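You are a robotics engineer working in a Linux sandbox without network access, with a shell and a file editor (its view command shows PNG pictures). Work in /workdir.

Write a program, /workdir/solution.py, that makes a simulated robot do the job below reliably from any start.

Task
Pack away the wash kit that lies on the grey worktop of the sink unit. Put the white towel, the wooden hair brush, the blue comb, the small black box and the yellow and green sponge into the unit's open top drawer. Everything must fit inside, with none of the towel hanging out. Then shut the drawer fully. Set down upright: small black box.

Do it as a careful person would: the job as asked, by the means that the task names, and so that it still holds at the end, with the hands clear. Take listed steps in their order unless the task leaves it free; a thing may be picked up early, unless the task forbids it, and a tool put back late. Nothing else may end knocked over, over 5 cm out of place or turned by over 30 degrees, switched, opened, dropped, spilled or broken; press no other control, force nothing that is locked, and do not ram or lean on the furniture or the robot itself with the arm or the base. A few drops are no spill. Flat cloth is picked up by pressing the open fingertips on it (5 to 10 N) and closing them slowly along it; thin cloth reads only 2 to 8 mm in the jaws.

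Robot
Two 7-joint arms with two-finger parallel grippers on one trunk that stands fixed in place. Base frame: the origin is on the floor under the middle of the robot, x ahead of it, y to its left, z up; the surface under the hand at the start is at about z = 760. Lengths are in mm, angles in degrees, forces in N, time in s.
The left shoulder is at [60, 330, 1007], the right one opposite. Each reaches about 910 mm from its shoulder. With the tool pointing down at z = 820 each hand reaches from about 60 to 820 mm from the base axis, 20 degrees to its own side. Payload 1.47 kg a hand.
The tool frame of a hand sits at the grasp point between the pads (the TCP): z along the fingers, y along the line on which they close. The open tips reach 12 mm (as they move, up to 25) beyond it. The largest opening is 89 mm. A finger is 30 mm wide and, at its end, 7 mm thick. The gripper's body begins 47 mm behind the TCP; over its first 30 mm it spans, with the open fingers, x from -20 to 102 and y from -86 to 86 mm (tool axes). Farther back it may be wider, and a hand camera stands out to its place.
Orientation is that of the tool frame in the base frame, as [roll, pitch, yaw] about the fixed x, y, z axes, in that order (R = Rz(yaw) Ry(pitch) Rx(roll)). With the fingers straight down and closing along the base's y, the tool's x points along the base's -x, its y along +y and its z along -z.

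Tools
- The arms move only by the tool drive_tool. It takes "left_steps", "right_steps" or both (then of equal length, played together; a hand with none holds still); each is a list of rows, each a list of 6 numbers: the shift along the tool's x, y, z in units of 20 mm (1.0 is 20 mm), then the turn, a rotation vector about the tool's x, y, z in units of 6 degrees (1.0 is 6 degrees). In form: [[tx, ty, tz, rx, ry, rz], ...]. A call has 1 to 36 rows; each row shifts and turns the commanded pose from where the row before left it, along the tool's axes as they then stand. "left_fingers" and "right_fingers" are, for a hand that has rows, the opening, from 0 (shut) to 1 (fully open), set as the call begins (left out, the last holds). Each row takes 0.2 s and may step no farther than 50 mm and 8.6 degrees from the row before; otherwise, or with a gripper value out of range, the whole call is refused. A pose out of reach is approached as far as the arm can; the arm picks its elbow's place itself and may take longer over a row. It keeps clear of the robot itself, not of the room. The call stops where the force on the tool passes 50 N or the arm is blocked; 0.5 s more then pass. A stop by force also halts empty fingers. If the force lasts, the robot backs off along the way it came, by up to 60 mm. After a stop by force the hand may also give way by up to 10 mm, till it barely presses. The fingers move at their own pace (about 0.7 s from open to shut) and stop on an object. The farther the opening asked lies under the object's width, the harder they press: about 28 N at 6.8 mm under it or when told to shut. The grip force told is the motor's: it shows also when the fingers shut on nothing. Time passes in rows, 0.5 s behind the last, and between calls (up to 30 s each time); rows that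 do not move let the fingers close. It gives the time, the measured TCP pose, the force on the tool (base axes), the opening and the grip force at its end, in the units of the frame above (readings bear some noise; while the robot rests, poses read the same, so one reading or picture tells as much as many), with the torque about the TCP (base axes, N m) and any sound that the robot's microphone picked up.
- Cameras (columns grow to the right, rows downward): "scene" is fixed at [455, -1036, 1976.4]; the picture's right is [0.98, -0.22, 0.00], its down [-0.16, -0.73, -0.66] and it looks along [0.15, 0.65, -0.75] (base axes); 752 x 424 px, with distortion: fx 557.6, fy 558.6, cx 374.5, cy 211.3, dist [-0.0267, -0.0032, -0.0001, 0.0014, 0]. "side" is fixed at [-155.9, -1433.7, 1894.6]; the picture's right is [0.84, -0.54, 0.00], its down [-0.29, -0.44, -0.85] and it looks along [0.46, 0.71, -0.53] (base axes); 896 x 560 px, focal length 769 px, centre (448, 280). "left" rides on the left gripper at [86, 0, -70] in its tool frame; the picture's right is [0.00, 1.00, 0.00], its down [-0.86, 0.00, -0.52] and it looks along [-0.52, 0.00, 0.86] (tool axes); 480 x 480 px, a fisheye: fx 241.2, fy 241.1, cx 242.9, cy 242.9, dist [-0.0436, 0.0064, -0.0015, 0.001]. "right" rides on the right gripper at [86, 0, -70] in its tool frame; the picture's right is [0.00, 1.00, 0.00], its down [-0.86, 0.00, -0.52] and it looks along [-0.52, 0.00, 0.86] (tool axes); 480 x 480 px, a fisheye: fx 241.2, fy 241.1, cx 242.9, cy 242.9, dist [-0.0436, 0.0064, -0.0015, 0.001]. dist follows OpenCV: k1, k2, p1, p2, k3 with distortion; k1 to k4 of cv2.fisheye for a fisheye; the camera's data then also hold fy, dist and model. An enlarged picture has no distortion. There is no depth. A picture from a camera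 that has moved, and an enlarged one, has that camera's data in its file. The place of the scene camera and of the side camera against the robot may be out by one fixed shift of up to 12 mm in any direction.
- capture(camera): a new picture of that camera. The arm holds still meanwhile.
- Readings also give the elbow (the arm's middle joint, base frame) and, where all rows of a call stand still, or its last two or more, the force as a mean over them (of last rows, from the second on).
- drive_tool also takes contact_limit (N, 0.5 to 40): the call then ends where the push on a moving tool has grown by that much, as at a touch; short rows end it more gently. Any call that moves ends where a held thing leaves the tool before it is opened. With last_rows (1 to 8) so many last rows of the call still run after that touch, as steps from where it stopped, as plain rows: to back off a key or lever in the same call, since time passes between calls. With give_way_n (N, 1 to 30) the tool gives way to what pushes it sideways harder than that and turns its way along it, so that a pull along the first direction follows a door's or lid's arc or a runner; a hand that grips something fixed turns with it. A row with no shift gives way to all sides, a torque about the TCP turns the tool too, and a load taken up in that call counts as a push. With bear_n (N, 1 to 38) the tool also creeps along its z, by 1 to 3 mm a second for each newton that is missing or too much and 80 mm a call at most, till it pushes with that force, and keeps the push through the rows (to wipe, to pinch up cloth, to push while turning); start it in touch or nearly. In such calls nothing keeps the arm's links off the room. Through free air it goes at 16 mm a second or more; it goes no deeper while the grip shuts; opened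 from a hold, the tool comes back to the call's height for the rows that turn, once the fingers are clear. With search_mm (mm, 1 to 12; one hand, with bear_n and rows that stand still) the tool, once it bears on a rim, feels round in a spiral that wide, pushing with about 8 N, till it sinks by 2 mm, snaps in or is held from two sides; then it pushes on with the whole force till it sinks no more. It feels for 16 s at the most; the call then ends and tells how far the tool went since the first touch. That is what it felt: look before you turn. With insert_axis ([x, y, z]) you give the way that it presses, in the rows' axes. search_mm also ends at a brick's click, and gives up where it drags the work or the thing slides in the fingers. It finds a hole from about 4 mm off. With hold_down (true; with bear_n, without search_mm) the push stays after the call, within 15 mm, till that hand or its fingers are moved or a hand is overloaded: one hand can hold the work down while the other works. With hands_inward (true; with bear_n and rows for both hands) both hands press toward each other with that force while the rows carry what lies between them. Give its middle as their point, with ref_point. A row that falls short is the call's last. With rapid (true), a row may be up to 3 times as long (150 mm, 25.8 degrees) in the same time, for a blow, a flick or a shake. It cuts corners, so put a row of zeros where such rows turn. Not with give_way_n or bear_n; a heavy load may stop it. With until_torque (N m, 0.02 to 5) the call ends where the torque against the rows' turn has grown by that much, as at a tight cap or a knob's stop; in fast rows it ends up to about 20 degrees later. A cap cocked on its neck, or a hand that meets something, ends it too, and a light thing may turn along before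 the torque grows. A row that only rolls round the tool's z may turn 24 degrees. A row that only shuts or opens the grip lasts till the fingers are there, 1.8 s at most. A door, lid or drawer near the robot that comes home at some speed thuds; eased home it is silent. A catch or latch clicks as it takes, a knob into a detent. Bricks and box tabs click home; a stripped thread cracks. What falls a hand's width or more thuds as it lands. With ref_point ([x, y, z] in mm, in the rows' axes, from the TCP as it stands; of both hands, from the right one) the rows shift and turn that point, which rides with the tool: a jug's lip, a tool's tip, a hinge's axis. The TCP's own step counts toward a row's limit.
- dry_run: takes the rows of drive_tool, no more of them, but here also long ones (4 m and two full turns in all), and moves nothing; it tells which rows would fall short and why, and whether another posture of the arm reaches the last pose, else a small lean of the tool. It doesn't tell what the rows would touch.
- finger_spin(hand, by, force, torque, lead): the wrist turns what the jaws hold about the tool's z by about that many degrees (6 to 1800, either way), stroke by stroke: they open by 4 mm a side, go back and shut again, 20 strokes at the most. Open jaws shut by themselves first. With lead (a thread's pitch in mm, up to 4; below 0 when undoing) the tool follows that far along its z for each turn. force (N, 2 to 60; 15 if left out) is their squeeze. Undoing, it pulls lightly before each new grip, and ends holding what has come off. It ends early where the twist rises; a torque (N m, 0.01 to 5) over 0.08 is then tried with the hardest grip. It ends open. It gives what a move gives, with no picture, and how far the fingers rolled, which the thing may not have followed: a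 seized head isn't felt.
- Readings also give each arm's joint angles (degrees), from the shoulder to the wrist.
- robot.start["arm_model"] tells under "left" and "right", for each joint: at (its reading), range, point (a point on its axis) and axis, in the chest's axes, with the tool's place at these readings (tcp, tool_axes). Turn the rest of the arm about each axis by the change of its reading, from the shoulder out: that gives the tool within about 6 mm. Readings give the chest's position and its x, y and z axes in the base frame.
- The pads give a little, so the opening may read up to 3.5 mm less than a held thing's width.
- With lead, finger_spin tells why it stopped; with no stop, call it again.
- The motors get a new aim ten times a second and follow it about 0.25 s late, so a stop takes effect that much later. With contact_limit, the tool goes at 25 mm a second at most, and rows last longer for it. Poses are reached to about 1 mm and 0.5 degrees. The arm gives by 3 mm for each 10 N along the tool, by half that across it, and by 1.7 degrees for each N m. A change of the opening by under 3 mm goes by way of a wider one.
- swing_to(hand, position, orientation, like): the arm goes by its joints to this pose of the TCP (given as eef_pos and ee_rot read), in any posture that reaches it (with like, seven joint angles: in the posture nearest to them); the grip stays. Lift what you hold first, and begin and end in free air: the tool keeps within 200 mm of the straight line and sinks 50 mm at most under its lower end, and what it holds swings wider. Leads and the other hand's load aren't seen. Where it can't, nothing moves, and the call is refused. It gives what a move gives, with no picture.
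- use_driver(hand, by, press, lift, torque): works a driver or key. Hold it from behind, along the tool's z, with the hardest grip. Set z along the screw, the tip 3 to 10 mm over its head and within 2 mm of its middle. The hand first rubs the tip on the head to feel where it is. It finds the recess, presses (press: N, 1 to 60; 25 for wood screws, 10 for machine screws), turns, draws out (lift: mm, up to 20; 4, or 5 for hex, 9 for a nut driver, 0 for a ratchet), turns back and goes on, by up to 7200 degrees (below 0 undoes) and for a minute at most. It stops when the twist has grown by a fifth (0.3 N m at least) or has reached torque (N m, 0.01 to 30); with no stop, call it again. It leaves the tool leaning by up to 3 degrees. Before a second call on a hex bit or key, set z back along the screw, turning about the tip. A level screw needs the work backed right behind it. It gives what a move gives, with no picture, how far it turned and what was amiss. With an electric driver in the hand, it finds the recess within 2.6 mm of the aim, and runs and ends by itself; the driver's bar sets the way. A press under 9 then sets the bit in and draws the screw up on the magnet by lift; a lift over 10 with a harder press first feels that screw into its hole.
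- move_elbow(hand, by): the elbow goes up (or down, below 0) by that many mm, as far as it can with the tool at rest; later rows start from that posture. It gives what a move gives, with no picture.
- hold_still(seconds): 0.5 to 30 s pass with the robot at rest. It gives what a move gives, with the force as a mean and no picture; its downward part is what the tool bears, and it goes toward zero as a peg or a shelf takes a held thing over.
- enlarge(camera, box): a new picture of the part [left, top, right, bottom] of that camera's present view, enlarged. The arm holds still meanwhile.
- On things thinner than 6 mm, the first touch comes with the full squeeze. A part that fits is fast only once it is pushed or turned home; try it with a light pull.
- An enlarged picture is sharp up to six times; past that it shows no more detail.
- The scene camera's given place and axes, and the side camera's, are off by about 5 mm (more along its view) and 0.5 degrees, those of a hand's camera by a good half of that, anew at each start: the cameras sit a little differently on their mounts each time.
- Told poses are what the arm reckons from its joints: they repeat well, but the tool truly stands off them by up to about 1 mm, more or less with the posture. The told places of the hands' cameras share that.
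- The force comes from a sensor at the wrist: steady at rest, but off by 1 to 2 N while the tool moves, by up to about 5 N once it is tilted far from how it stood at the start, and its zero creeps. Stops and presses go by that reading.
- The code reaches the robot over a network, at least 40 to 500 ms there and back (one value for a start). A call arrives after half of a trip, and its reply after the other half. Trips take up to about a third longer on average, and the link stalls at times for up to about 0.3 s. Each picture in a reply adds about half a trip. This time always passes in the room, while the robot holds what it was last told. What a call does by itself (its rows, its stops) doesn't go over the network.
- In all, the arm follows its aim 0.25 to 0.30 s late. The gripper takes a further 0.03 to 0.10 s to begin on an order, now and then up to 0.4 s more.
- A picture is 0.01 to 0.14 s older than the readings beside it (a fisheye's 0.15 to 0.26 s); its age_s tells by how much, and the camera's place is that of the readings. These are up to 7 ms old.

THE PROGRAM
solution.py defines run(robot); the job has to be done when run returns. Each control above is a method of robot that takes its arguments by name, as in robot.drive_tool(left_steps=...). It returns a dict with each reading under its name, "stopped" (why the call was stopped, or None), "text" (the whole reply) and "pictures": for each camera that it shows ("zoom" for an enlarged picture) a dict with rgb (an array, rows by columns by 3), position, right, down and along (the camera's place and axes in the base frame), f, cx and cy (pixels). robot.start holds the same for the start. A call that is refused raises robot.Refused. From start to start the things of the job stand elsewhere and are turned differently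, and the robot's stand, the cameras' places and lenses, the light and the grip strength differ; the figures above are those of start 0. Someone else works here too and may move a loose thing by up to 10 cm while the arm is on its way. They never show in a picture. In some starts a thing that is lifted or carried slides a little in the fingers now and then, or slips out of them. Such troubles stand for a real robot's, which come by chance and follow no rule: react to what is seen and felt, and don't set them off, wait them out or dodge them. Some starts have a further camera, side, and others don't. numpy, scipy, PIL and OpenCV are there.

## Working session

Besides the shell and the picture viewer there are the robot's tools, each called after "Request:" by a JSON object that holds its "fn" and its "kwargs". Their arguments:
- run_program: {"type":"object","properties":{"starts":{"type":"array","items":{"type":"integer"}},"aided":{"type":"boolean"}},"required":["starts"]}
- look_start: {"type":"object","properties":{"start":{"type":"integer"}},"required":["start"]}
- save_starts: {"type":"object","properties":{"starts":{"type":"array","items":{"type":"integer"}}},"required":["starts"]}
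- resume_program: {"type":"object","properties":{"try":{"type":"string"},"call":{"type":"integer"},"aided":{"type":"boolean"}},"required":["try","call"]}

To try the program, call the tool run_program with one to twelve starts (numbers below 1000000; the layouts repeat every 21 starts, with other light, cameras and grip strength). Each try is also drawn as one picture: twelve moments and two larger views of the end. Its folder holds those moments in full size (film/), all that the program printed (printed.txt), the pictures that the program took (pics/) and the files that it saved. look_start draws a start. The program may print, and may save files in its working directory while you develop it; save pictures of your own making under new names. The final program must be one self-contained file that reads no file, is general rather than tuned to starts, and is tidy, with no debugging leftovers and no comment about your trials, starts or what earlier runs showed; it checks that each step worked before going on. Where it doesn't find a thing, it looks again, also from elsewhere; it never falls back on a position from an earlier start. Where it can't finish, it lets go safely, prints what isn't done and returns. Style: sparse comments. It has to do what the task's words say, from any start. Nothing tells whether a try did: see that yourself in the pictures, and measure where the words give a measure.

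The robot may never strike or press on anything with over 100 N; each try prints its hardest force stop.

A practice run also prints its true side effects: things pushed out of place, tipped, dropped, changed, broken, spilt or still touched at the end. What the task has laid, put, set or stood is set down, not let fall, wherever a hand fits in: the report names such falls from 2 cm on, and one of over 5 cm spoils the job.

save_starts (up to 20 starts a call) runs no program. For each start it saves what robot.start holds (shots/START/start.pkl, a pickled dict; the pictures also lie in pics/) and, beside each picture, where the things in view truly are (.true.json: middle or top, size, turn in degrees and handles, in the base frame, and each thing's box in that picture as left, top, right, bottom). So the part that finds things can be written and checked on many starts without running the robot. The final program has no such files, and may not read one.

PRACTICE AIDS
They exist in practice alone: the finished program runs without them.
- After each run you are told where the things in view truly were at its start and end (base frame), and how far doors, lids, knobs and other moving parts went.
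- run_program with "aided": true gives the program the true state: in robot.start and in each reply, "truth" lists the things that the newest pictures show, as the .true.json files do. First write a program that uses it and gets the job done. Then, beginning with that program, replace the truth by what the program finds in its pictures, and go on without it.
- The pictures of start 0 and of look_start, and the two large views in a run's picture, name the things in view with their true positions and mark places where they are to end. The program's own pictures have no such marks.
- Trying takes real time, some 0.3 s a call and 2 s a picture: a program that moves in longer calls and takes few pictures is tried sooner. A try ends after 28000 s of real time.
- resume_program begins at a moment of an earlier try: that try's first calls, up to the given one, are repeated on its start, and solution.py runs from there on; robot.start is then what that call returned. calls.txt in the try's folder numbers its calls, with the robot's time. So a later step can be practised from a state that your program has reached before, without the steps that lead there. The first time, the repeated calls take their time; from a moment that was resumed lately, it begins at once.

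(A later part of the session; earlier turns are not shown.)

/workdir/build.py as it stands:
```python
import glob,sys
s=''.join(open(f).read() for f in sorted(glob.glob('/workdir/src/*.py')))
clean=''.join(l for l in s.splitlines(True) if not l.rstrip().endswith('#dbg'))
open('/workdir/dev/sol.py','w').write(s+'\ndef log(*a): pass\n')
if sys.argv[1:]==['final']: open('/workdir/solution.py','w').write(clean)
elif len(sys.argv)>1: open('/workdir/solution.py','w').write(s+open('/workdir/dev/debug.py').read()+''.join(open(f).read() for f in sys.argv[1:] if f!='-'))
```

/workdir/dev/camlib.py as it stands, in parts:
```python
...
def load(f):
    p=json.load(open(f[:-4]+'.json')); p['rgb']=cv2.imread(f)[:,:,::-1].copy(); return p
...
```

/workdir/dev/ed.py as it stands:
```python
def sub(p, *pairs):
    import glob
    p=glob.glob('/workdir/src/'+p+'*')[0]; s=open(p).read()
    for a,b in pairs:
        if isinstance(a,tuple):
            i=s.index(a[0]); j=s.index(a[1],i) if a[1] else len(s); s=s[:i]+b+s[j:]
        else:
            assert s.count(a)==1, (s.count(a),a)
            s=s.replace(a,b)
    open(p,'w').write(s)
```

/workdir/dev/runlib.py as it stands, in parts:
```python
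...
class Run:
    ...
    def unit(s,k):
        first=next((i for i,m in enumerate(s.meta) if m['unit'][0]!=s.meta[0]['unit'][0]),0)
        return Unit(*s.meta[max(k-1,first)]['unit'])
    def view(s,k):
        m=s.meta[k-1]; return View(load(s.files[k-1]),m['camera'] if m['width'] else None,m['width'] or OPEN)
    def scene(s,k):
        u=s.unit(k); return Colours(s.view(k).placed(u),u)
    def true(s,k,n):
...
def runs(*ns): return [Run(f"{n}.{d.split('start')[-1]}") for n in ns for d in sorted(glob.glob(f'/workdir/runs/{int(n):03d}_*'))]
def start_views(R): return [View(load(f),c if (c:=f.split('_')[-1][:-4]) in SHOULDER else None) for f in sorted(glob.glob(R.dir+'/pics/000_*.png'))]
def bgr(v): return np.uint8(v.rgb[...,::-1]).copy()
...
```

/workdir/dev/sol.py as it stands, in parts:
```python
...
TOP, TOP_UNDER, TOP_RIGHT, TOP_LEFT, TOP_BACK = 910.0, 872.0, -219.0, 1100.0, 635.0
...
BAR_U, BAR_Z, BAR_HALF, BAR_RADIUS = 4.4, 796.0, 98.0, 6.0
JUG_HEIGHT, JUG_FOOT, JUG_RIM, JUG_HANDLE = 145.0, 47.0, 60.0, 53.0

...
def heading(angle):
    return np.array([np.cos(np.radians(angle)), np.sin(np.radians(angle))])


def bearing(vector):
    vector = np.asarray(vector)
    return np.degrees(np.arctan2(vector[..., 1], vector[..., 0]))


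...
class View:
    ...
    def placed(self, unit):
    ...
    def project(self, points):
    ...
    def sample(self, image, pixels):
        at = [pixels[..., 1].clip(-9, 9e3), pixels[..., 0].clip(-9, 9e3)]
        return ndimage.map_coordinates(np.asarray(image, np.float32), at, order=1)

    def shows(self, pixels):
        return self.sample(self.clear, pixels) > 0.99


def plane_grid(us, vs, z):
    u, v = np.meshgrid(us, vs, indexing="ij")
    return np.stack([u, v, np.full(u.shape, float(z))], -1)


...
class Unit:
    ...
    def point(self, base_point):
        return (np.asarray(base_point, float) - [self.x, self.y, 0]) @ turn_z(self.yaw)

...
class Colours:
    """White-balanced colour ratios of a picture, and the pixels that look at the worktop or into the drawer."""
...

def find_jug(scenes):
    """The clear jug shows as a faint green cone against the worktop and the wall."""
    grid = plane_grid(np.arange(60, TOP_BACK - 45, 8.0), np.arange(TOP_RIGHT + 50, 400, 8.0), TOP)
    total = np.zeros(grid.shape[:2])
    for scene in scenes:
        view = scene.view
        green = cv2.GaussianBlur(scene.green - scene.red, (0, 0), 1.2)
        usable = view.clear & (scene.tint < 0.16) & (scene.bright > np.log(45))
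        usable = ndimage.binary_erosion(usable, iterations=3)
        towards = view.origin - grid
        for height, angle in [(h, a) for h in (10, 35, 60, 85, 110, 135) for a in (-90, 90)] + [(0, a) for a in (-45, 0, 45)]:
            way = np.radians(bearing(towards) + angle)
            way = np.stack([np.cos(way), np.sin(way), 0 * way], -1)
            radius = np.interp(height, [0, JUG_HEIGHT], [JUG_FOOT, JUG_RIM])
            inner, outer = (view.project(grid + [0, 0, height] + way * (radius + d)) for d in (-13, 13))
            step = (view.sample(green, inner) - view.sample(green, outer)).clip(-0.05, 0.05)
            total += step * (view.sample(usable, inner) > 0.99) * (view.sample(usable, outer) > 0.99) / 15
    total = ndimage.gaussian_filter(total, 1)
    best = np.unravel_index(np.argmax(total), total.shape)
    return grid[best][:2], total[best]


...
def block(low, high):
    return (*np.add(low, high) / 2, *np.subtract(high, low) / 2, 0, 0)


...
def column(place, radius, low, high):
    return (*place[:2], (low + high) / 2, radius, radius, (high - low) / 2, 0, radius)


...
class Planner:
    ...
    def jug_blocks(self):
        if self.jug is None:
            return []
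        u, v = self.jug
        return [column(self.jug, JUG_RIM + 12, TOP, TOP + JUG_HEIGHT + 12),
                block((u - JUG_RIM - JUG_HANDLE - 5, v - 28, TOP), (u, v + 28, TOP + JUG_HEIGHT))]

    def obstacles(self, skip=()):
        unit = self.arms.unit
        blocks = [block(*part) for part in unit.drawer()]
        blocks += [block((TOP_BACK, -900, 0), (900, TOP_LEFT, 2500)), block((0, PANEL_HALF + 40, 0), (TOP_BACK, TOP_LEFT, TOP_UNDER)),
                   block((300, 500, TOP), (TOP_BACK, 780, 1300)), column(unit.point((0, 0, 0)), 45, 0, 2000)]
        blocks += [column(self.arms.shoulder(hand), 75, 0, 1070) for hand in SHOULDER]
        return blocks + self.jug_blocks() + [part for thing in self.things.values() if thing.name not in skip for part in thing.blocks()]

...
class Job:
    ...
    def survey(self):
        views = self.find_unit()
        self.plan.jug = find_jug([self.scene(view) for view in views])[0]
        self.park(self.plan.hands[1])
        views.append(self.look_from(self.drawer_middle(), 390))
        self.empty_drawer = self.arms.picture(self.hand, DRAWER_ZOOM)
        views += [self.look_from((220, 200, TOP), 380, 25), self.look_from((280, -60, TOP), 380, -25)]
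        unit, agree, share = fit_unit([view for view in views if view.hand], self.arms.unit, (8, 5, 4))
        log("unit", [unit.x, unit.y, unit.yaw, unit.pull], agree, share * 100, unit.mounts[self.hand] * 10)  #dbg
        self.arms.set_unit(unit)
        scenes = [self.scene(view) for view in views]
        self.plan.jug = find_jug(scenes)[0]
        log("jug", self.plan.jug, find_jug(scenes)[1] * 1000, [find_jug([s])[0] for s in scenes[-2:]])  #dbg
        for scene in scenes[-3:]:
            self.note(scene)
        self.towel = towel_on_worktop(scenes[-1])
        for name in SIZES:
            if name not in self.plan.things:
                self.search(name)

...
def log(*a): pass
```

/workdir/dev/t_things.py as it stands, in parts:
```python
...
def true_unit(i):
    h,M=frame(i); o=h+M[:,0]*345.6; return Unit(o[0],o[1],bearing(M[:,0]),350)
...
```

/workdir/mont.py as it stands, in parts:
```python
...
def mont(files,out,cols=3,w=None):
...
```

```bash
cd /workdir/dev; ./L 19.53 200; echo; ./L 19.59 200 | grep -v seen
```

```text
  0.0 unit (604 65 45 350) 411 88
  0.0 park right 1
 14.5 elbow (61 -38 -22 114 -14 102 -140) (50 -36 -16 114 -9.7 100 -145)
 25.5 unit (607 67 45 351) 720 87 (7.7 6.5 34 2.7 -2.3 0.5)
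 25.5 jug (436 255) 62 ((428 255) (388 -169))
 25.5 seen#4 brush(102 35 201) e2.7 d(4 -1 1) | comb(143 166 163) e4.6 d(1 2 -2)
 25.5 seen#4 box(293 256 134) e1.3 d(-0 -1 0) | sponge(66 276 104) e3.6 d(-2 -0 -0)
 25.5 seen#4 
 25.5 towel patch 58 95
 30.9 pinch (282 -73 939 -53 30 0.0) (282 -73 1174 -53 50 0.0)
 30.9 towel patch 65 99
 38.8 lower 0.3 (1.3 -0.5 0.9) 62 stopped in row 9 (left hand): the force on the tool changed by as much
 47.9 pinched (284 -76 942 -53 31 0.2) 51 (1.3 0.1 8.1)
 62.2 towel carried (-72 -0.9 812 0.2 35 -0.2) 51 (1.6 -0.5 0.5) None
 68.9 towel patch 2.9 47
 68.9 towel left 0.0
 71.8 heap 23 ((-179 -88) (19 92)) False
 81.8 lower 0.0 (0.5 -0.4 0.1) 56 
 86.8 tucked (-35 17 789 0.2 50 -0.2) (1.7 -0.8 0.1) None
 93.0 heap 14 ((-47 -106) (52 98)) False
 97.7 seen#9 brush(97 37 197) e1.9 d(-1 0 -3) | comb(141 164 -15) e1.7 d(-2 -0 0)
100.2 elbow (33 34 -31 62 17 88 72) (22 32 -12 62 6.8 87 78)
101.4 move brush (106 40 941 17 0.0 0.0) 75 12 (-191 -14 791 -90 0.0 0.0) 5
108.5 not confirmed
110.9 seen#11 brush(153 -28 196) e1.9 d(-1 -2 5) | comb(141 163 165) e1.7 d(-2 -1 0)
114.5 seen#12 brush(154 -27 190) e2.0 d(-0 -1 -2) | comb(141 162 165) e2.0 d(-2 -2 0) | box(290 253 136) e2.1 d(-3 -4 2)
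117.6 move brush (158 -27 945 9.5 30 0.0) 75 12 (100 37 945 -90 30 0.0) 4
126.5 grip brush (1.6 0.3 -0.8 0.0 -0.1 -0.2) 50 27 (1.3 -0.8 0.2)
131.3 carried (101 36 957 -90 30 -0.1) 50 28 (0.4 0.3 -1.4) None
131.3 held brush (-3.8 -3.3 -3.1) tilt 0
133.8 lower -0.7 (0.5 0.6 -0.6) 50 stopped in row 9 (left hand): the force on the tool changed by as much
136.9 seen#15 brush(102 41 95) e2.0 d(-1 -5 3)
140.7 seen#16 brush(102 43 96) e1.9 d(-1 -2 4)
142.8 move brush (103 33 941 -84 0.0 0.0) 75 12 (-191 -14 791 -90 0.0 0.0) 5
151.7 grip brush (0.4 0.2 -0.5 -0.1 0.1 0.2) 50 28 (-0.2 0.2 2.1)
156.9 carried (-191 -13 908 -90 -0.0 0.1) 50 28 (0.5 -0.2 -0.9) None
156.9 held brush (-1.3 0.7 0.0) tilt 0
164.5 lower -0.8 (0.1 0.2 0.0) 50 stopped in row 8 (left hand): the force on the tool changed by as much
167.6 seen#19 brush(-189 -6.7 89) e2.2 d(-0 -5 2)
172.5 seen#20 comb(142 163 165) e1.5 d(-1 -1 0) | box(290 254 45) e3.0 d(-3 -2 1)
175.6 move comb (142 163 934 -15 0.0 0.0) 66 12 (28 40 934 -0.0 0.0 0.0) 4
184.6 lower -0.9 (-0.1 -0.2 0.8) 66 stopped in row 9 (left hand): the force on the tool changed by as much
187.5 grip comb (-0.3 -0.7 1.1 0.0 -0.0 -0.1) 40 28 (0.1 0.2 -0.1)
191.2 carried (28 40 947 0.0 0.1 -0.1) 40 28 (0.3 0.0 -0.2) None
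191.2 held comb (0.7 -0.9 1.5) tilt 0
193.6 lower 0.9 (0.1 0.5 0.3) 40 stopped in row 8 (left hand): the force on the tool changed by as much
196.6 seen#23 comb(29 40 180) e1.5 d(-1 -0 0)
198.9 seen#24 comb(28 39 0.1) e1.5 d(-2 -0 0) | sponge(65 275 104) e3.5 d(-3 -1 -0)
198.9 move comb (-24 39 920 0.1 0.0 0.0) 66 26 (-103 -0.1 784 -90 0.0 0.0) 5
208.9 grip comb (-0.1 0.7 0.2 -0.1 -0.0 -0.1) 40 28 (0.3 0.6 0.3)
214.7 carried (-103 1.2 902 -90 0.1 0.1) 40 28 (0.3 0.4 -0.4) None
214.7 held comb (0.8 -1.3 0.5) tilt 0
222.3 lower 0.2 (-0.0 0.6 0.1) 40 stopped in row 8 (left hand): the force on the tool changed by as much
225.4 seen#27 brush(-187 -7.6 91) e3.4 d(2 -6 4) | comb(-100 -53 89) e1.3 d(-0 -1 -1)
225.4 no move box
231.1 seen#28 box(293 255 134) e2.3 d(-0 -2 0)
231.1 no move box
235.8 seen#29 box(293 256 134) e1.0 d(-0 -1 -0) | sponge(68 274 104) e1.5 d(0 -2 0)
239.2 move sponge (68 274 936 -76 0.0 0.0) 86 12 (-113 94 786 -90 0.0 0.0) 5
247.9 grip sponge (1.3 -1.7 1.6 -0.2 0.2 -0.2) 40 11 (-0.1 0.8 4.7)
253.7 carried (-113 94 904 -90 -0.0 -0.1) 41 9.6 (-0.1 0.4 0.0) None
253.7 held sponge (-4.0 -1.0 3.8) tilt None
261.3 lower 1.8 (-0.1 0.7 2.1) 41 stopped in row 8 (left hand): the force on the tool changed by as much
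264.5 seen#32 comb(-99 -52 90) e3.3 d(1 -0 -0) | sponge(-112 95 90) e1.2 d(-0 -3 0)
266.9 heap 14 ((-47 -106) (52 98)) False
266.9 seen#33 brush(-186 -3.9 88) e3.0 d(3 -2 1) | sponge(-112 98 91) e1.8 d(-0 0 1)
270.6 seen#34 box(293 256 134) e2.2 d(0 -1 0)
274.8 seen#35 brush(-183 -4.2 448) e4.1 d(6 -2 1) | sponge(-112 97 91) e1.5 d(0 -1 1)
279.1 seen#36 box(293 256 134) e1.5 d(-1 -1 0)
283.4 seen#37 
287.5 seen#38 comb(-103 -54 89) e3.7 d(-3 -3 -1) | box(293 256 135) e1.1 d(-0 -1 1)
287.5 no move box
292.4 seen#39 box(293 255 135) e2.1 d(-0 -2 1)
292.4 no move box
292.4 no move box
292.4 seen#40 box(293 256 133) e2.2 d(-1 -1 -1)
292.4 no move box

  0.0 unit (605 70 45 349) 418 93
  0.0 park right 1
 13.8 elbow (67 -43 -34 116 -23 100 -144) (42 -34 -21 117 -12 95 -158)
 24.4 unit (606 68 45 350) 725 89 (11 18 3.2 0.3 -0.1 -0.0)
 24.4 jug (508 255) 60 ((516 263) (388 -169))
 24.4 towel patch 59 95
 30.0 pinch (282 -73 939 -53 30 0.0) (282 -73 1172 -53 50 0.0)
 30.0 towel patch 64 98
 37.7 lower 0.0 (0.1 0.1 1.9) 62 stopped in row 9 (left hand): the force on the tool changed by as much
 51.1 pinched (283 -74 942 -53 31 0.3) 73 (0.4 1.1 8.5)
 65.2 towel carried (-71 0.2 814 0.2 35 -0.3) 73 (-0.2 0.5 2.1) None
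 71.6 towel left 0.0
 74.4 heap 20 ((-187 -82) (14 68)) False
 84.1 lower 0.0 (-0.3 0.6 0.6) 56 
 89.2 tucked (-37 5.5 789 -0.1 50 0.2) (-0.0 0.1 0.5) None
 95.2 heap 16 ((-67 -94) (53 83)) False
102.8 elbow (29 43 -35 49 14 88 60) (29 43 -35 49 14 88 60)
104.0 move brush (256 53 944 10 15 0.0) 75 12 (-184 -79 794 -60 15 0.0) 5
112.8 grip brush (-0.7 -0.7 0.2 -0.1 -0.5 0.1) 50 28 (0.5 0.2 1.0)
119.4 carried (-185 -79 913 -60 15 -0.3) 50 28 (-0.1 -0.1 -0.5) None
119.4 held brush (2.9 -1.0 1.6) tilt 1
127.0 lower -0.4 (0.3 0.0 1.0) 50 stopped in row 9 (left hand): the force on the tool changed by as much
134.4 move comb (150 172 934 -2.8 0.0 0.0) 66 12 (28 40 934 0.0 0.0 0.0) 4
144.8 lower -1.6 (0.4 0.6 1.5) 66 stopped in row 8 (left hand): the force on the tool changed by as much
147.1 grip comb (0.3 -0.0 0.3 -0.2 -0.2 0.0) 40 28 (-0.2 0.4 0.5)
150.7 carried (28 40 946 -0.2 0.1 0.3) 40 28 (-0.3 0.4 0.1) None
150.7 held comb (-1.2 -0.1 0.7) tilt 0
152.9 lower 0.7 (0.5 0.1 1.1) 40 stopped in row 8 (left hand): the force on the tool changed by as much
157.9 move comb (-24 39 920 -0.5 0.0 0.0) 66 26 (-112 -1.1 784 -90 0.0 0.0) 5
167.4 grip comb (0.1 0.7 -0.9 0.3 0.2 -0.1) 40 28 (-0.1 0.3 0.8)
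172.7 carried (-112 -0.7 901 -90 0.1 0.0) 40 27 (-0.1 0.1 -0.1) None
172.7 held comb (0.6 0.4 -1.0) tilt 0
180.3 lower -0.2 (0.4 0.5 0.6) 40 stopped in row 9 (left hand): the force on the tool changed by as much
191.2 move box (386 141 944 -57 15 0.0) 56 12 (73 23 944 -60 15 0.0) 4
199.5 grip box (-0.7 1.3 0.8 0.0 0.2 0.1) 30 28 (-0.4 0.4 1.0)
204.4 carried (73 24 957 -60 15 0.0) 30 28 (0.1 0.6 0.3) None
204.4 held box (1.5 -0.0 1.0) tilt 0
206.8 lower 0.7 (-0.3 0.3 0.8) 30 stopped in row 9 (left hand): the force on the tool changed by as much
213.5 move box (75 19 941 -60 0.0 0.0) 56 12 (-190 100 791 -90 0.0 0.0) 5
224.7 grip box (-0.5 -0.3 -0.3 0.2 -0.0 0.1) 30 28 (-0.0 0.6 0.2)
230.0 carried (-191 100 909 -90 -0.1 0.0) 30 28 (-0.1 0.2 0.4) None
230.0 held box (-1.0 0.4 -0.3) tilt 0
237.6 lower -0.8 (-0.1 0.5 1.0) 30 stopped in row 9 (left hand): the force on the tool changed by as much
249.5 move sponge (223 305 936 2.6 0.0 0.0) 86 12 (-112 94 786 -90 0.0 0.0) 5
257.8 grip sponge (0.9 -0.5 1.8 0.1 -0.1 -0.1) 41 10 (-1.2 0.2 4.4)
264.1 carried (-113 94 904 -90 0.1 0.0) 40 9.6 (0.1 0.6 0.2) None
264.1 held sponge (0.2 0.2 4.7) tilt None
271.4 lower 2.1 (-0.1 1.5 2.8) 40 stopped in row 7 (left hand): the force on the tool changed by as much
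277.4 heap 16 ((-64 -97) (53 83)) False
282.0 push left (-327 0.0 858 -90 0.0 30) 252 (67 40 4.4 80 -31 76 38)
294.8 pushed (-76 0.9 857 -90 0.1 30) (-3.4 1.1 1.5) None
294.8 pushed 987 (-3.4 1.1 1.5) 
right_gripper_force: 0.0
right_joint angles: [-21.0, -23.8, -15.3, 104.4, -6.1, 98.5, 6.6]
right_elbow: [-11.9, -316.9, 1295.1]
left joints allow a turn about the tool's z of: [200.0, -210.0]
chest position: [-0.0, -0.0, 1007.0]
chest axes: [[1.0, 0.0, 0.0001], [0.0, 1.0, 0.0], [-0.0001, 0.0, 1.0]]
301.9 push left (-83 140 790 -30 75 0.0) 107 (70 27 -8.1 142 -98 70 169)
307.3 pushed (-0.4 142 789 -31 75 0.7) (-3.0 -1.1 0.5) None
310.7 pushed 0.0 (-1.8 1.1 0.8) z of: [360.0, 0.0]
chest position: [0.1, -0.0, 1007.0]
chest axes: [[1.0, 0.0, 0.0001], [0.0, 1.0, 0.0], [-0.0001, 0.0, 1.0]]
heard: click
stopped in row 14 (left hand): the force on the tool changed by as much as was asked; the commanded pose now lies on the row's line, as far along as the tool got
```

View /workdir/runs/019_start53/film.png

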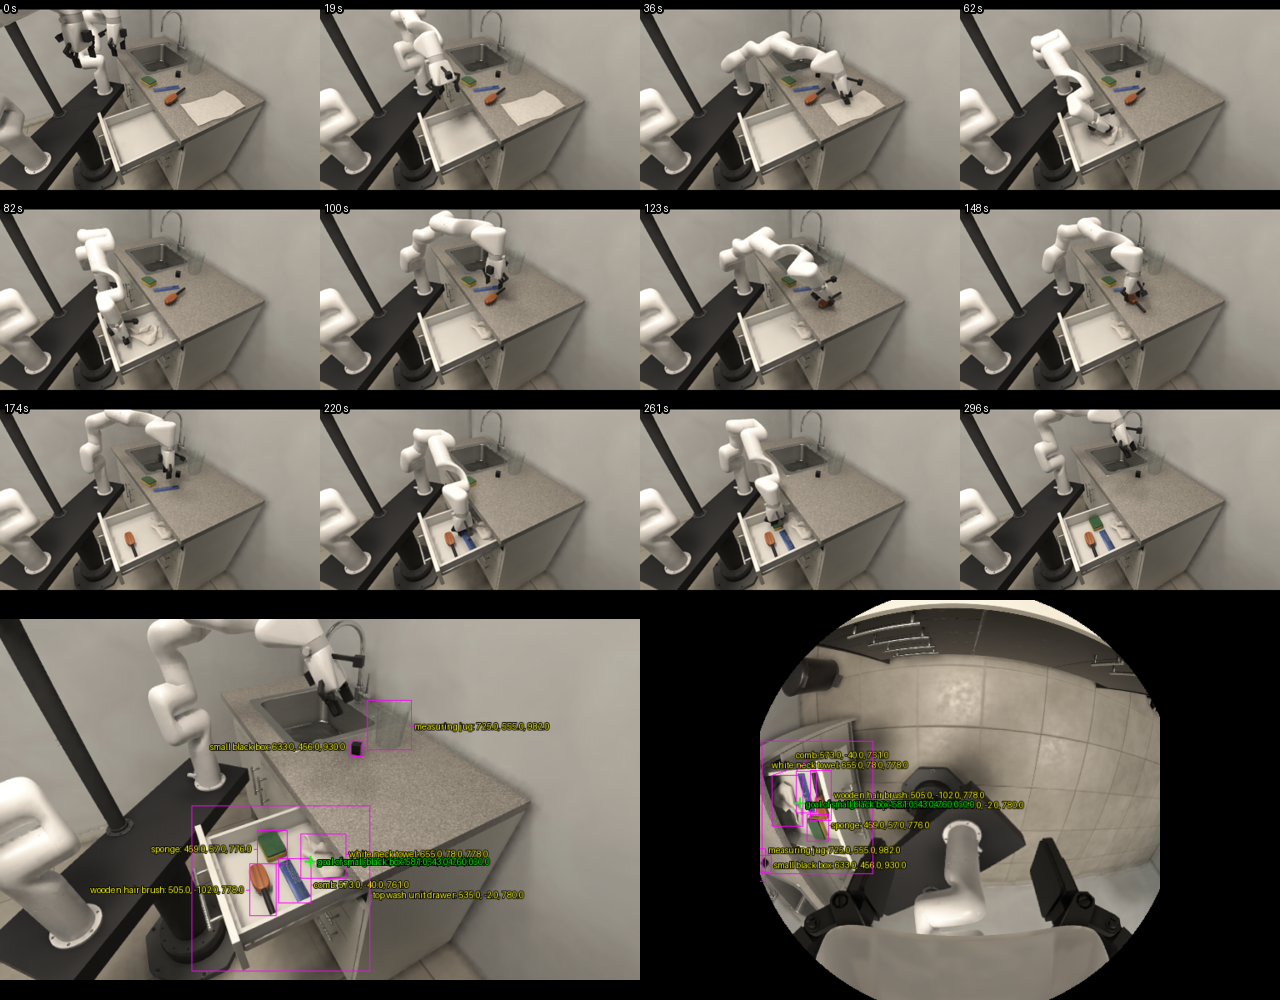

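```bash
cd /workdir/dev && cat runlib.py; python3 runlib.py 019_start53 2 29 36 39 40; cat jugs.json | head -c 1500; ls ../runs/019_start53/pics | head -20
```

```text
from sol import *
import pickle,glob,sys,re
from camlib import load
sys.path.append('/workdir'); from mont import mont
NAMES={'brush':'wooden hair brush','comb':'comb','box':'small black box','sponge':'sponge'}
class Run:
    def __init__(s,n):
        n=str(n).split('.'); s.dir=glob.glob(f'/workdir/runs/{int(n[0]):03d}_start'+(n[1] if n[1:] else '*'))[0]
        s.start=int(s.dir.split('start')[-1]); s.name=f'{n[0]}.{s.start}'
        s.meta=pickle.load(open(s.dir+'/pics.pkl','rb'))
        s.files=[f for f in sorted(glob.glob(s.dir+'/pics/*.png')) if not f.split('/')[-1].startswith('000')]
    def __len__(s): return min(len(s.meta),len(s.files))
    def unit(s,k):
        first=next((i for i,m in enumerate(s.meta) if m['unit'][0]!=s.meta[0]['unit'][0]),0)
        return Unit(*s.meta[max(k-1,first)]['unit'])
    def view(s,k):
        m=s.meta[k-1]; return View(load(s.files[k-1]),m['camera'] if m['width'] else None,m['width'] or OPEN)
    def scene(s,k):
        u=s.unit(k); return Colours(s.view(k).placed(u),u)
    def true(s,k,n):
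        T={t['name']:t for t in s.meta[k-1]['truth'] or []}; t=T.get(NAMES[n]); unit=s.unit(k)
        if not t: return None
        c=unit.point(t['centre'])
        if n=='sponge':
            q=np.array(t['corners'])[:,:2]; y=bearing(max((q[1]-q[0],q[2]-q[1]),key=np.linalg.norm))
        else: y=t['yaw']+(90 if n=='box' else 0)
        y-=unit.yaw
        return c[:2]+(45.5*heading(y) if n=='brush' else 0),y,c[2]
def runs(*ns): return [Run(f"{n}.{d.split('start')[-1]}") for n in ns for d in sorted(glob.glob(f'/workdir/runs/{int(n):03d}_*'))]
def start_views(R): return [View(load(f),c if (c:=f.split('_')[-1][:-4]) in SHOULDER else None) for f in sorted(glob.glob(R.dir+'/pics/000_*.png'))]
def bgr(v): return np.uint8(v.rgb[...,::-1]).copy()
if __name__=='__main__':
    R=Run(sys.argv[1]); ks=[int(k) for k in sys.argv[3:]]; ims=[]
    for k in ks:
        im=cv2.resize(bgr(R.view(k)),(480,480),interpolation=cv2.INTER_AREA); cv2.putText(im,str(k),(3,16),0,.6,(0,0,255),2); ims.append(im)
    mont(ims,'/workdir/pics/m.png',int(sys.argv[2]))
{"0": [532.0, 263.0, 0.029066423516689564], "1": [556.0, 255.0, 0.0432400864370209], "2": [556.0, 263.0, 0.039870705002523904], "3": [500.0, 255.0, 0.028784339797241716], "4": [524.0, 287.0, 0.0344152828033769], "5": [436.0, 263.0, 0.055908710590995225], "6": [428.0, 255.0, 0.0491977164795458], "7": [476.0, 303.0, 0.051533619972422826], "8": [420.0, 263.0, 0.04339053380344065], "9": [404.0, 255.0, 0.049372386034396976], "10": [556.0, 263.0, 0.04441884930072734], "11": [452.0, 263.0, 0.05011104659384402], "12": [404.0, 255.0, 0.03479040200741347], "13": [468.0, 279.0, 0.02494144086312025], "14": [404.0, 255.0, 0.059562925770622166], "15": [404.0, 255.0, 0.05285125639841465], "16": [444.0, 263.0, 0.04962481035235273], "17": [516.0, 255.0,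 0.03610702255331548], "18": [476.0, 295.0, 0.041835425944902555], "19": [420.0, 263.0, 0.03909333687348222], "20": [404.0, 271.0, 0.04532028028199138], "21": [548.0, 263.0, 0.035088035127545596], "22": [556.0, 271.0, 0.03506380422411451], "23": [532.0, 255.0, 0.034847279047697854], "24": [524.0, 271.0, 0.03111687499099841], "25": [500.0, 263.0, 0.04793101286063285], "26": [444.0, 263.0, 0.04459136857648308], "27": [436.0, 263.0, 0.04967828057719453], "28": [468.0, 311.0, 0.04804914539076476], "29": [412.0, 263.0, 0.044892685923887024], "30": [404.0, 263.0, 0.051216587411666126], "31": [580.0, 271.0, 0.03460070210373803], "32": [436.0, 255.0, 0.041161940782185644], "33": [388.0, 239.0, 0.03231823694742872], "34": [468.0, 287.0, 0.03019001553032000_left.json
000_left.png
000_right.json
000_right.png
000_scene.json
000_scene.png
000_side.json
000_side.png
009_left.json
009_left.png
010_zoom.json
010_zoom.png
013_left.json
013_left.png
017_left.json
017_left.png
022_left.json
022_left.png
046_left.json
046_left.pngTraceback (most recent call last):
  File "/workdir/dev/runlib.py", line 33, in <module>
    R=Run(sys.argv[1]); ks=[int(k) for k in sys.argv[3:]]; ims=[]
  File "/workdir/dev/runlib.py", line 8, in __init__
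    n=str(n).split('.'); s.dir=glob.glob(f'/workdir/runs/{int(n[0]):03d}_start'+(n[1] if n[1:] else '*'))[0]
                                                          ~~~^^^^^^
ValueError: invalid literal for int() with base 10: '019_start53'
```

```bash
cd /workdir/dev && python3 runlib.py 19.53 2 29 36 39 40; grep -o "measuring jug[^;]*" -rh ../shots/*/pics/*.true.json 2>/dev/null | head -3; python3 - <<'E'
import json,glob
from t_things import true_unit
from sol import *
for i in range(40):
    for f in glob.glob(f'../shots/{i}/pics/*.true.json')+glob.glob(f'../shots/{i}/*.true.json'):
        T=json.load(open(f)); T=T if isinstance(T,list) else T.get('things',T)
        j=[t for t in T if 'jug' in t['name']]
        if j:
            U=true_unit(i); print(i,U.point(j[0]['centre']).round(),{k:v for k,v in j[0].items() if k not in('box','name')}); break
E
```

```text
measuring jug", "centre": [702.0, 532.0, 982.0], "size": [173.0, 120.0, 145.0], "yaw": -135.0, "tilt": 0, "foot_top_z": [910.0, 1055.0], "handles": [[645.0, 475.0, 990.0]], "box": [287, 302, 368, 400]}]}
measuring jug", "centre": [702.0, 532.0, 982.0], "size": [173.0, 120.0, 145.0], "yaw": -135.0, "tilt": 0, "foot_top_z": [910.0, 1055.0], "handles": [[645.0, 475.0, 990.0]], "box": [426, 285, 494, 371]}]}
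measuring jug", "centre": [702.0, 532.0, 982.0], "size": [173.0, 120.0, 145.0], "yaw": -135.0, "tilt": 0, "foot_top_z": [910.0, 1055.0], "handles": [[645.0, 475.0, 990.0]], "box": [391, 87, 445, 150]}]}
30 [397. 260. 982.] {'centre': [702.0, 532.0, 982.0], 'size': [173.0, 120.0, 145.0], 'yaw': -135.0, 'tilt': 0, 'foot_top_z': [910.0, 1055.0], 'handles': [[645.0, 475.0, 990.0]]}
37 [429. 260. 982.] {'centre': [725.0, 555.0, 982.0], 'size': [173.0, 120.0, 145.0], 'yaw': -135.0, 'tilt': 0, 'foot_top_z': [910.0, 1055.0], 'handles': [[668.0, 499.0, 990.0]]}
```

View /workdir/pics/m.png

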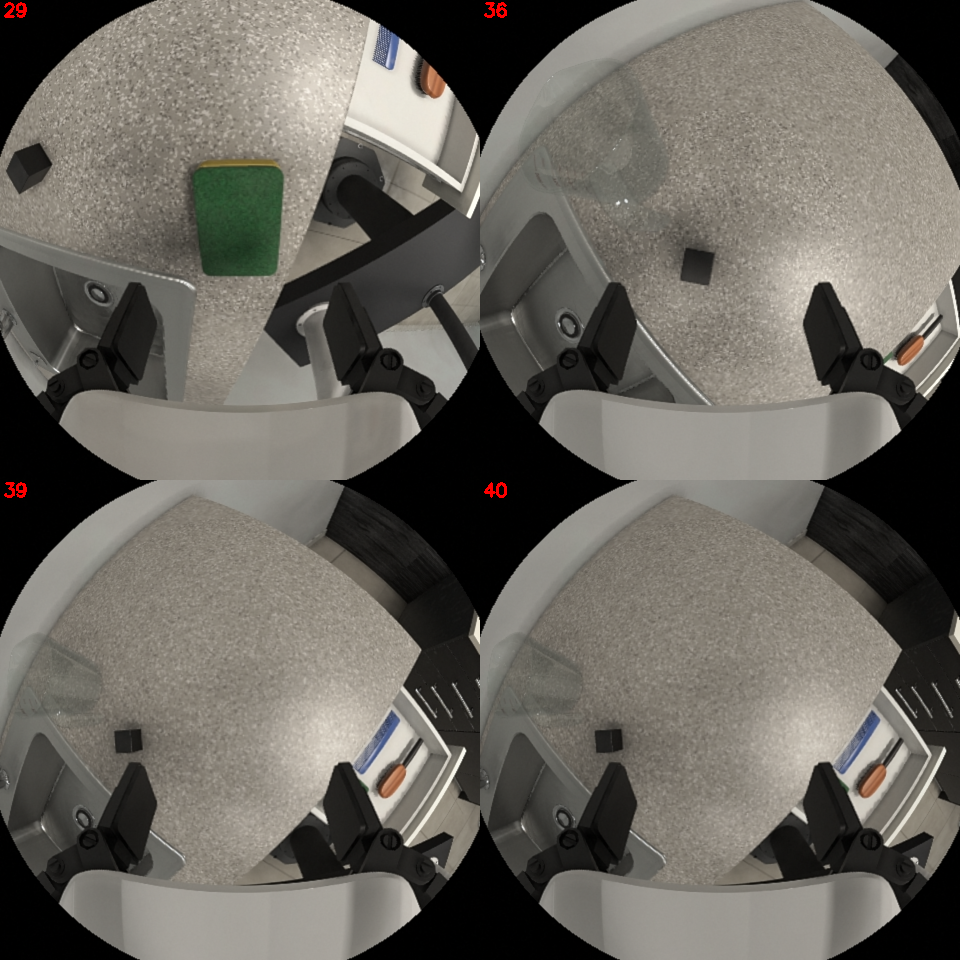

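```bash
cd /workdir/dev && cat > v8.py <<'E'
from runlib import *
R=Run(sys.argv[1]); ju,jv=map(float,sys.argv[2:4]); ims=[]
for k in map(int,sys.argv[4:]):
    s=R.scene(k); v=s.view
    c=v.project(np.array([ju-20,jv,TOP+70])); d=np.linalg.norm(v.origin-[ju,jv,TOP+70]); h=int(v.focal[0]*135/d)
    M=np.float32([[320/h,0,320-c[0]*320/h],[0,320/h,320-c[1]*320/h]])
    g=cv2.GaussianBlur(s.green-s.red,(0,0),0.9); g=np.uint8(((g+0.03)*1800).clip(0,255))
    a=cv2.warpAffine(bgr(v),M,(640,640),flags=cv2.INTER_CUBIC); a=np.uint8(((a.astype(float)-a.mean())*2.2+128).clip(0,255))
    b=cv2.cvtColor(cv2.warpAffine(g,M,(640,640),flags=cv2.INTER_CUBIC),cv2.COLOR_GRAY2BGR)
    for im in (b,):
      for z,r in ((0,JUG_FOOT),(JUG_HEIGHT,JUG_RIM)):
        for t in range(0,360,10):
            p=v.project(np.r_[np.array([ju,jv])+r*heading(t),TOP+z]); p=M@np.r_[p,1]; cv2.circle(im,tuple(np.int32(p)),1,(0,0,255),-1)
      for z in range(0,146,10):
        p=v.project(np.r_[ju-113,jv,TOP+z]); p=M@np.r_[p,1]; cv2.circle(im,tuple(np.int32(p)),1,(0,255,0),-1)
    ims+=[a,b]
mont(ims,'/workdir/pics/m.png',2)
E
python3 v8.py 19.53 455.5 260 36 39
```

```text
(no output)
```

View /workdir/pics/m.png

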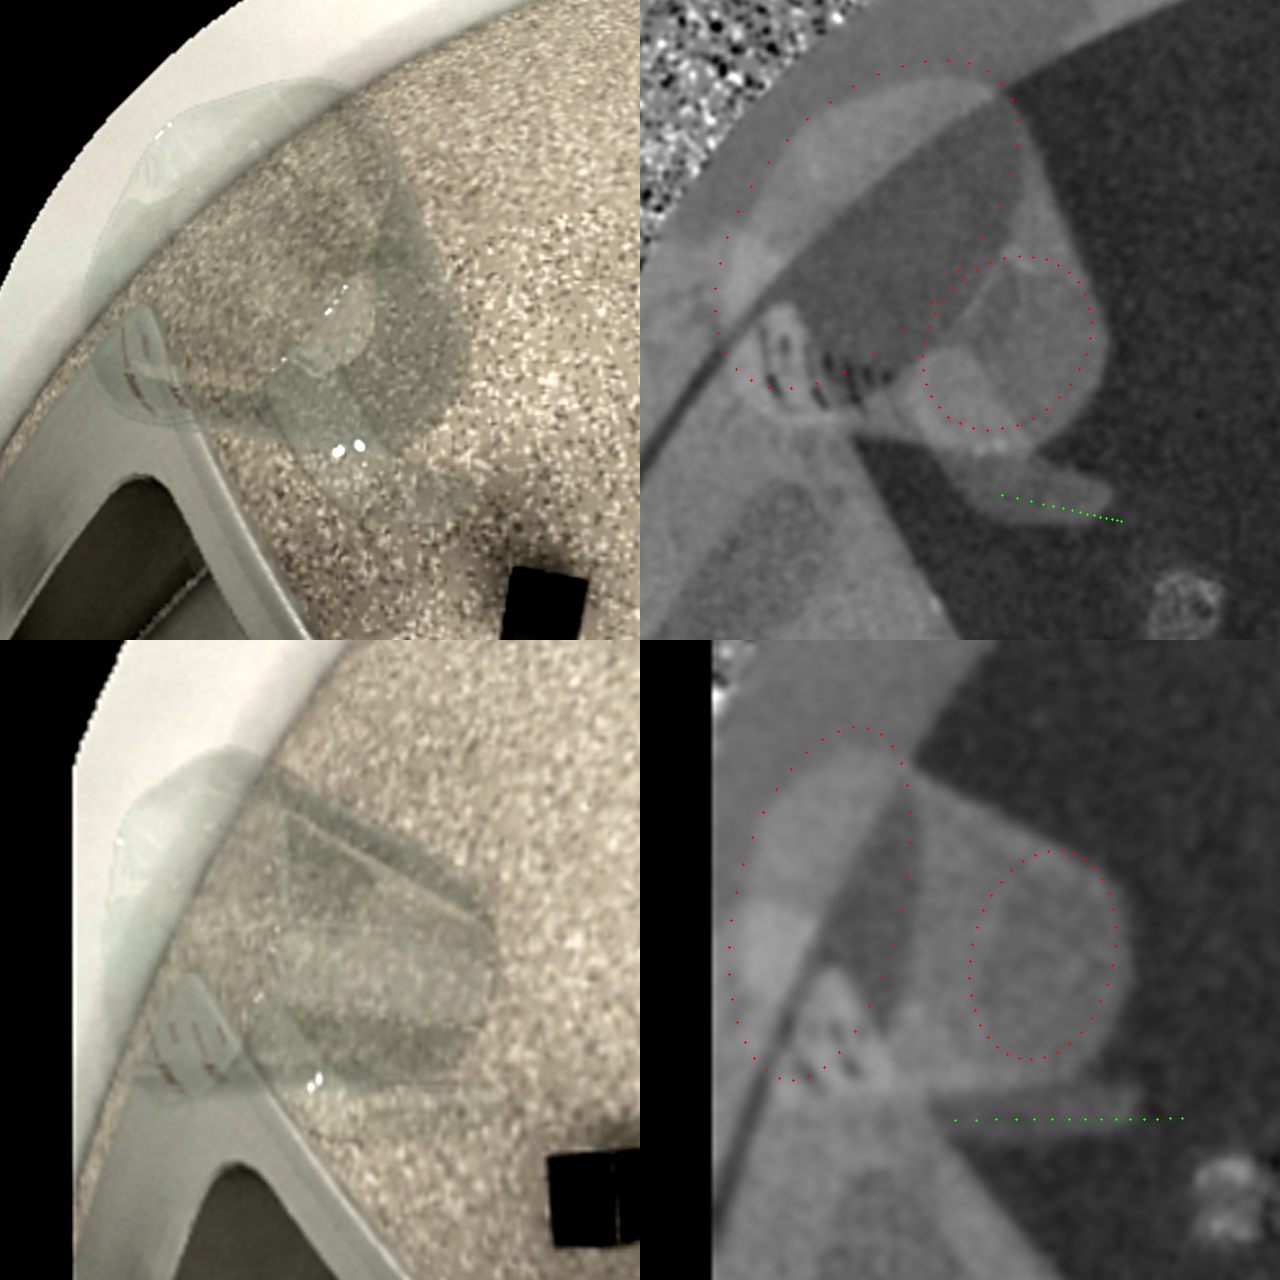

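```bash
cd /workdir/dev && cat > t_jug.py <<'E'
from runlib import *
from scipy.optimize import minimize
R=Run('19.53'); S=[R.scene(k) for k in (3,4,36,39,34)]
G=[cv2.GaussianBlur(s.green-s.red,(0,0),1.0) for s in S]
def score(p,verbose=False):
    ju,jv,rf,rr=p; tot=[]
    for s,g in zip(S,G):
        v=s.view; b=bearing(v.origin[:2]-[ju,jv]); t=[]
        d=np.linalg.norm(v.origin[:2]-[ju,jv]); 
        for h in np.linspace(0,145,15):
            r=np.interp(h,[0,145],[rf,rr])
            rc=np.interp(v.origin[2]-TOP,[0,145],[rf,rr])+max(v.origin[2]-TOP-145,0)*(rr-rf)/145
            a=np.degrees(np.arccos(np.clip(rc/d,-1,1)))
            angs=[-a,a] if h>0 else np.linspace(-a,a,15)
            for an in angs:
                w=np.r_[heading(b+an),0]; c=np.array([ju,jv,TOP+h])
                i,o=v.project(c+w*(r-3)),v.project(c+w*(r+3))
                t.append(np.clip(v.sample(g,i[None])[0]-v.sample(g,o[None])[0],-.04,.04)*v.shows(o[None])[0])
        tot.append(np.mean(t))
    if verbose: print(np.round(tot,4))
    return -sum(tot)
for x0 in ([447,260,50,60],[450,258,52,58]):
    r=minimize(score,x0,method='Nelder-Mead',options=dict(initial_simplex=np.vstack([x0,x0+3*np.eye(4)]),xatol=.2,fatol=1e-5)); print(r.x,r.fun); score(r.x,1)
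print(R.unit(36).point([725,555,982]), [s.view.origin.round() for s in S])
E
python3 t_jug.py; python3 - <<'E'
import sys; sys.path.insert(0,'/workdir/dev')
from runlib import *
for R in runs(7,8,12,13,16,19):
    j=[(k,t) for k,m in enumerate(R.meta) for t in m['truth'] or [] if 'jug' in t['name']]
    if j: print(R.name,R.unit(5).point(j[0][1]['centre']).round(),j[0][1]['yaw']-R.unit(5).yaw,len(j))
E
```

```text
[443.92722163 261.46245986  49.4055831   60.5159261 ] -0.07567740231752396
[0.0194 0.     0.0238 0.0165 0.016 ]
[443.99459639 261.44936197  49.34136624  60.4931411 ] -0.07567816972732544
[0.0194 0.     0.0238 0.0165 0.016 ]
[428.39854341 261.96554841 982.        ] [array([ 217.,  200., 1287.]), array([ 263.,    4., 1280.]), array([ 299.,  220., 1187.]), array([ 178.,  120., 1267.]), array([ 178.,  120., 1267.])]
7.0 [524. 264. 982.] 180.19374298616202 4
7.11 [427. 261. 982.] -179.94289159741666 4
7.13 [455. 291. 982.] 180.09126476904484 4
7.19 [400. 260. 982.] 179.91198822448425 6
7.3 [489. 262. 982.] -179.65868651403267 4
7.8 [398. 263. 982.] -179.82842928691076 6
8.0 [523. 264. 982.] 180.2451215053214 8
8.1 [532. 262. 982.] -179.7658432499194 18
8.3 [490. 261. 982.] -179.75074921921976 12
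12.11 [427. 262. 982.] -179.8804307695464 4
12.12 [389. 262. 982.] 180.14501102300838 3
12.13 [455. 292. 982.] 180.1639381220204 1
12.17 [499. 262. 982.] -179.73662179834375 3
12.19 [400. 259. 982.] 179.85063491756432 3
12.4 [493. 261. 982.] -179.72720802981127 3
12.5 [418. 260. 982.] -179.84941733962037 4
12.6 [416. 260. 982.] -179.89251214994565 4
12.8 [398. 263. 982.] -179.86361453759918 4
13.12 [389. 262. 982.] 180.17210196067185 39
13.17 [499. 262. 982.] -179.76774154952386 12
13.4 [493. 260. 982.] -179.86690628495722 10
16.0 [523. 264. 982.] 180.20425907450038 11
16.12 [390. 262. 982.] 180.12993262551893 20
16.4 [493. 262. 982.] -179.5881355111625 18
19.43 [531. 261. 982.] -179.949799389642 16
19.45 [491. 263. 982.] -179.75641392580815 12
19.50 [398. 261. 982.] -179.82982300846746 23
19.53 [428. 262. 982.] -179.98883242613067 24
19.55 [457. 290. 982.] -179.9681587336836 10
19.59 [500. 261. 982.] -179.9655618418967 12
```

```bash
cd /workdir/dev && cat > /tmp/e.py <<'E'
from ed import sub
sub('10',("JUG_HEIGHT, JUG_FOOT, JUG_RIM, JUG_HANDLE = 145.0, 47.0, 60.0, 53.0","JUG_HEIGHT, JUG_FOOT, JUG_RIM, JUG_HANDLE = 145.0, 49.5, 60.5, 102.0"))
sub('40',(("def find_jug(scenes)",None),'''def jug_outline_match(scene, grid, band):
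    """For each place of the clear jug, how much greener the picture is inside its outline than outside."""
    view = scene.view
    green = cv2.GaussianBlur(scene.green - scene.red, (0, 0), 1.1)
    usable = ndimage.binary_erosion(view.clear & (scene.tint < 0.16) & (scene.bright > np.log(45)), iterations=3)
    towards, flare = view.origin - grid, (JUG_RIM - JUG_FOOT) / JUG_HEIGHT
    tangent = np.arccos(((JUG_FOOT + flare * towards[..., 2]) / np.linalg.norm(towards[..., :2], axis=-1)).clip(-1, 1))
    total = 0
    for height, share in [(h, s) for h in range(10, 136, 25) for s in (-1, 1)] + [(0, s) for s in (-0.6, -0.3, 0, 0.3, 0.6)]:
        way = np.radians(bearing(towards)) + share * tangent
        way = np.stack([np.cos(way), np.sin(way), 0 * way], -1)
        inner, outer = (view.project(grid + [0, 0, height] + way * (JUG_FOOT + flare * height + d)) for d in (-band, band))
        step = (view.sample(green, inner) - view.sample(green, outer)).clip(-0.05, 0.05)
        total = total + step * (view.sample(usable, inner) > 0.99) * (view.sample(usable, outer) > 0.99)
    return ndimage.gaussian_filter(total, 1)


def find_jug(scenes):
    grid = plane_grid(np.arange(60, TOP_BACK - 45, 8.0), np.arange(TOP_RIGHT + 50, 400, 8.0), TOP)
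    for band, pictures in ((13, scenes), (4, [scene for scene in scenes if scene.view.hand])):
        total = sum(jug_outline_match(scene, grid, band) for scene in pictures)
        place = grid[np.unravel_index(np.argmax(total), total.shape)][:2]
        grid = plane_grid(*(place[:, None] + np.arange(-20, 21, 2)), TOP)
    return place
'''))
sub('70',("self.plan.jug = find_jug([self.scene(view) for view in views])[0]","self.plan.jug = find_jug([self.scene(view) for view in views])"),
("self.plan.jug = find_jug(scenes)[0]","self.plan.jug = find_jug(scenes)"),
("""log("jug", self.plan.jug, find_jug(scenes)[1] * 1000, [find_jug([s])[0] for s in scenes[-2:]])""","""log("jug", self.plan.jug)"""))
sub('60',(("        return [column(self.jug, JUG_RIM + 12","    def obstacles"),'''        return [column(self.jug, (JUG_FOOT + JUG_RIM) / 2 + 5, TOP, TOP + JUG_HEIGHT / 2),
                column((u + 3, v), JUG_RIM + 8, TOP + JUG_HEIGHT / 2, TOP + JUG_HEIGHT + 4),
                block((u - JUG_HANDLE - 5, v - 17, TOP + 20), (u, v + 17, TOP + JUG_HEIGHT))]

'''))
E
PYTHONPATH=. python3 /tmp/e.py; cd .. && python3 build.py && cd dev && cat > t_jug2.py <<'E'
from runlib import *
import time
for R in runs(*sys.argv[1:]):
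    j=[(k,t) for k,m in enumerate(R.meta) for t in m['truth'] or [] if 'jug' in t['name']]
    if not j: continue
    u=R.unit(5); t=u.point(j[0][1]['centre'])[:2]+[15.5,0]
    sv=[Colours(v.placed(u),u) for v in start_views(R)]; t0=time.time()
    print(R.name,t.round(),'start',(find_jug(sv)-t).round(),'all',(find_jug(sv+[R.scene(k) for k in (1,3,4)])-t).round(),'%.1fs'%(time.time()-t0))
E
python3 t_jug2.py 12 16 19
```

```text
12.11 [443. 262.] start [13. -1.] all [ 1. -1.] 0.4s
12.12 [405. 262.] start [-277.  149.] all [1. 1.] 0.4s
12.13 [471. 292.] start [-23. -25.] all [3. 1.] 0.4s
12.17 [514. 262.] start [-18.  -9.] all [ 4. -1.] 0.4s
12.19 [416. 259.] start [-16. -24.] all [0. 4.] 0.4s
12.4 [508. 261.] start [ 6. 54.] all [ 2. -2.] 0.4s
12.5 [433. 260.] start [11.  3.] all [-3. -1.] 0.4s
12.6 [432. 260.] start [ 2. -1.] all [0. 1.] 0.4s
12.8 [413. 263.] start [23. -4.] all [ 1. -2.] 0.4s
16.0 [538. 264.] start [-18.  -5.] all [ 2. -1.] 0.4s
16.12 [405. 262.] start [-277.  149.] all [1. 1.] 0.4s
16.4 [508. 262.] start [-2. 53.] all [ 2. -3.] 0.4s
19.43 [546. 261.] start [14.  0.] all [2. 0.] 0.4s
19.45 [507. 263.] start [-11. -20.] all [-1.  0.] 0.4s
19.50 [414. 261.] start [18.  6.] all [-2.  2.] 0.4s
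19.53 [444. 262.] start [14. -3.] all [ 2. -1.] 0.4s
19.55 [472. 290.] start [-32. -23.] all [2. 3.] 0.4s
19.59 [516. 261.] start [-6. -4.] all [2. 0.] 0.4s
```

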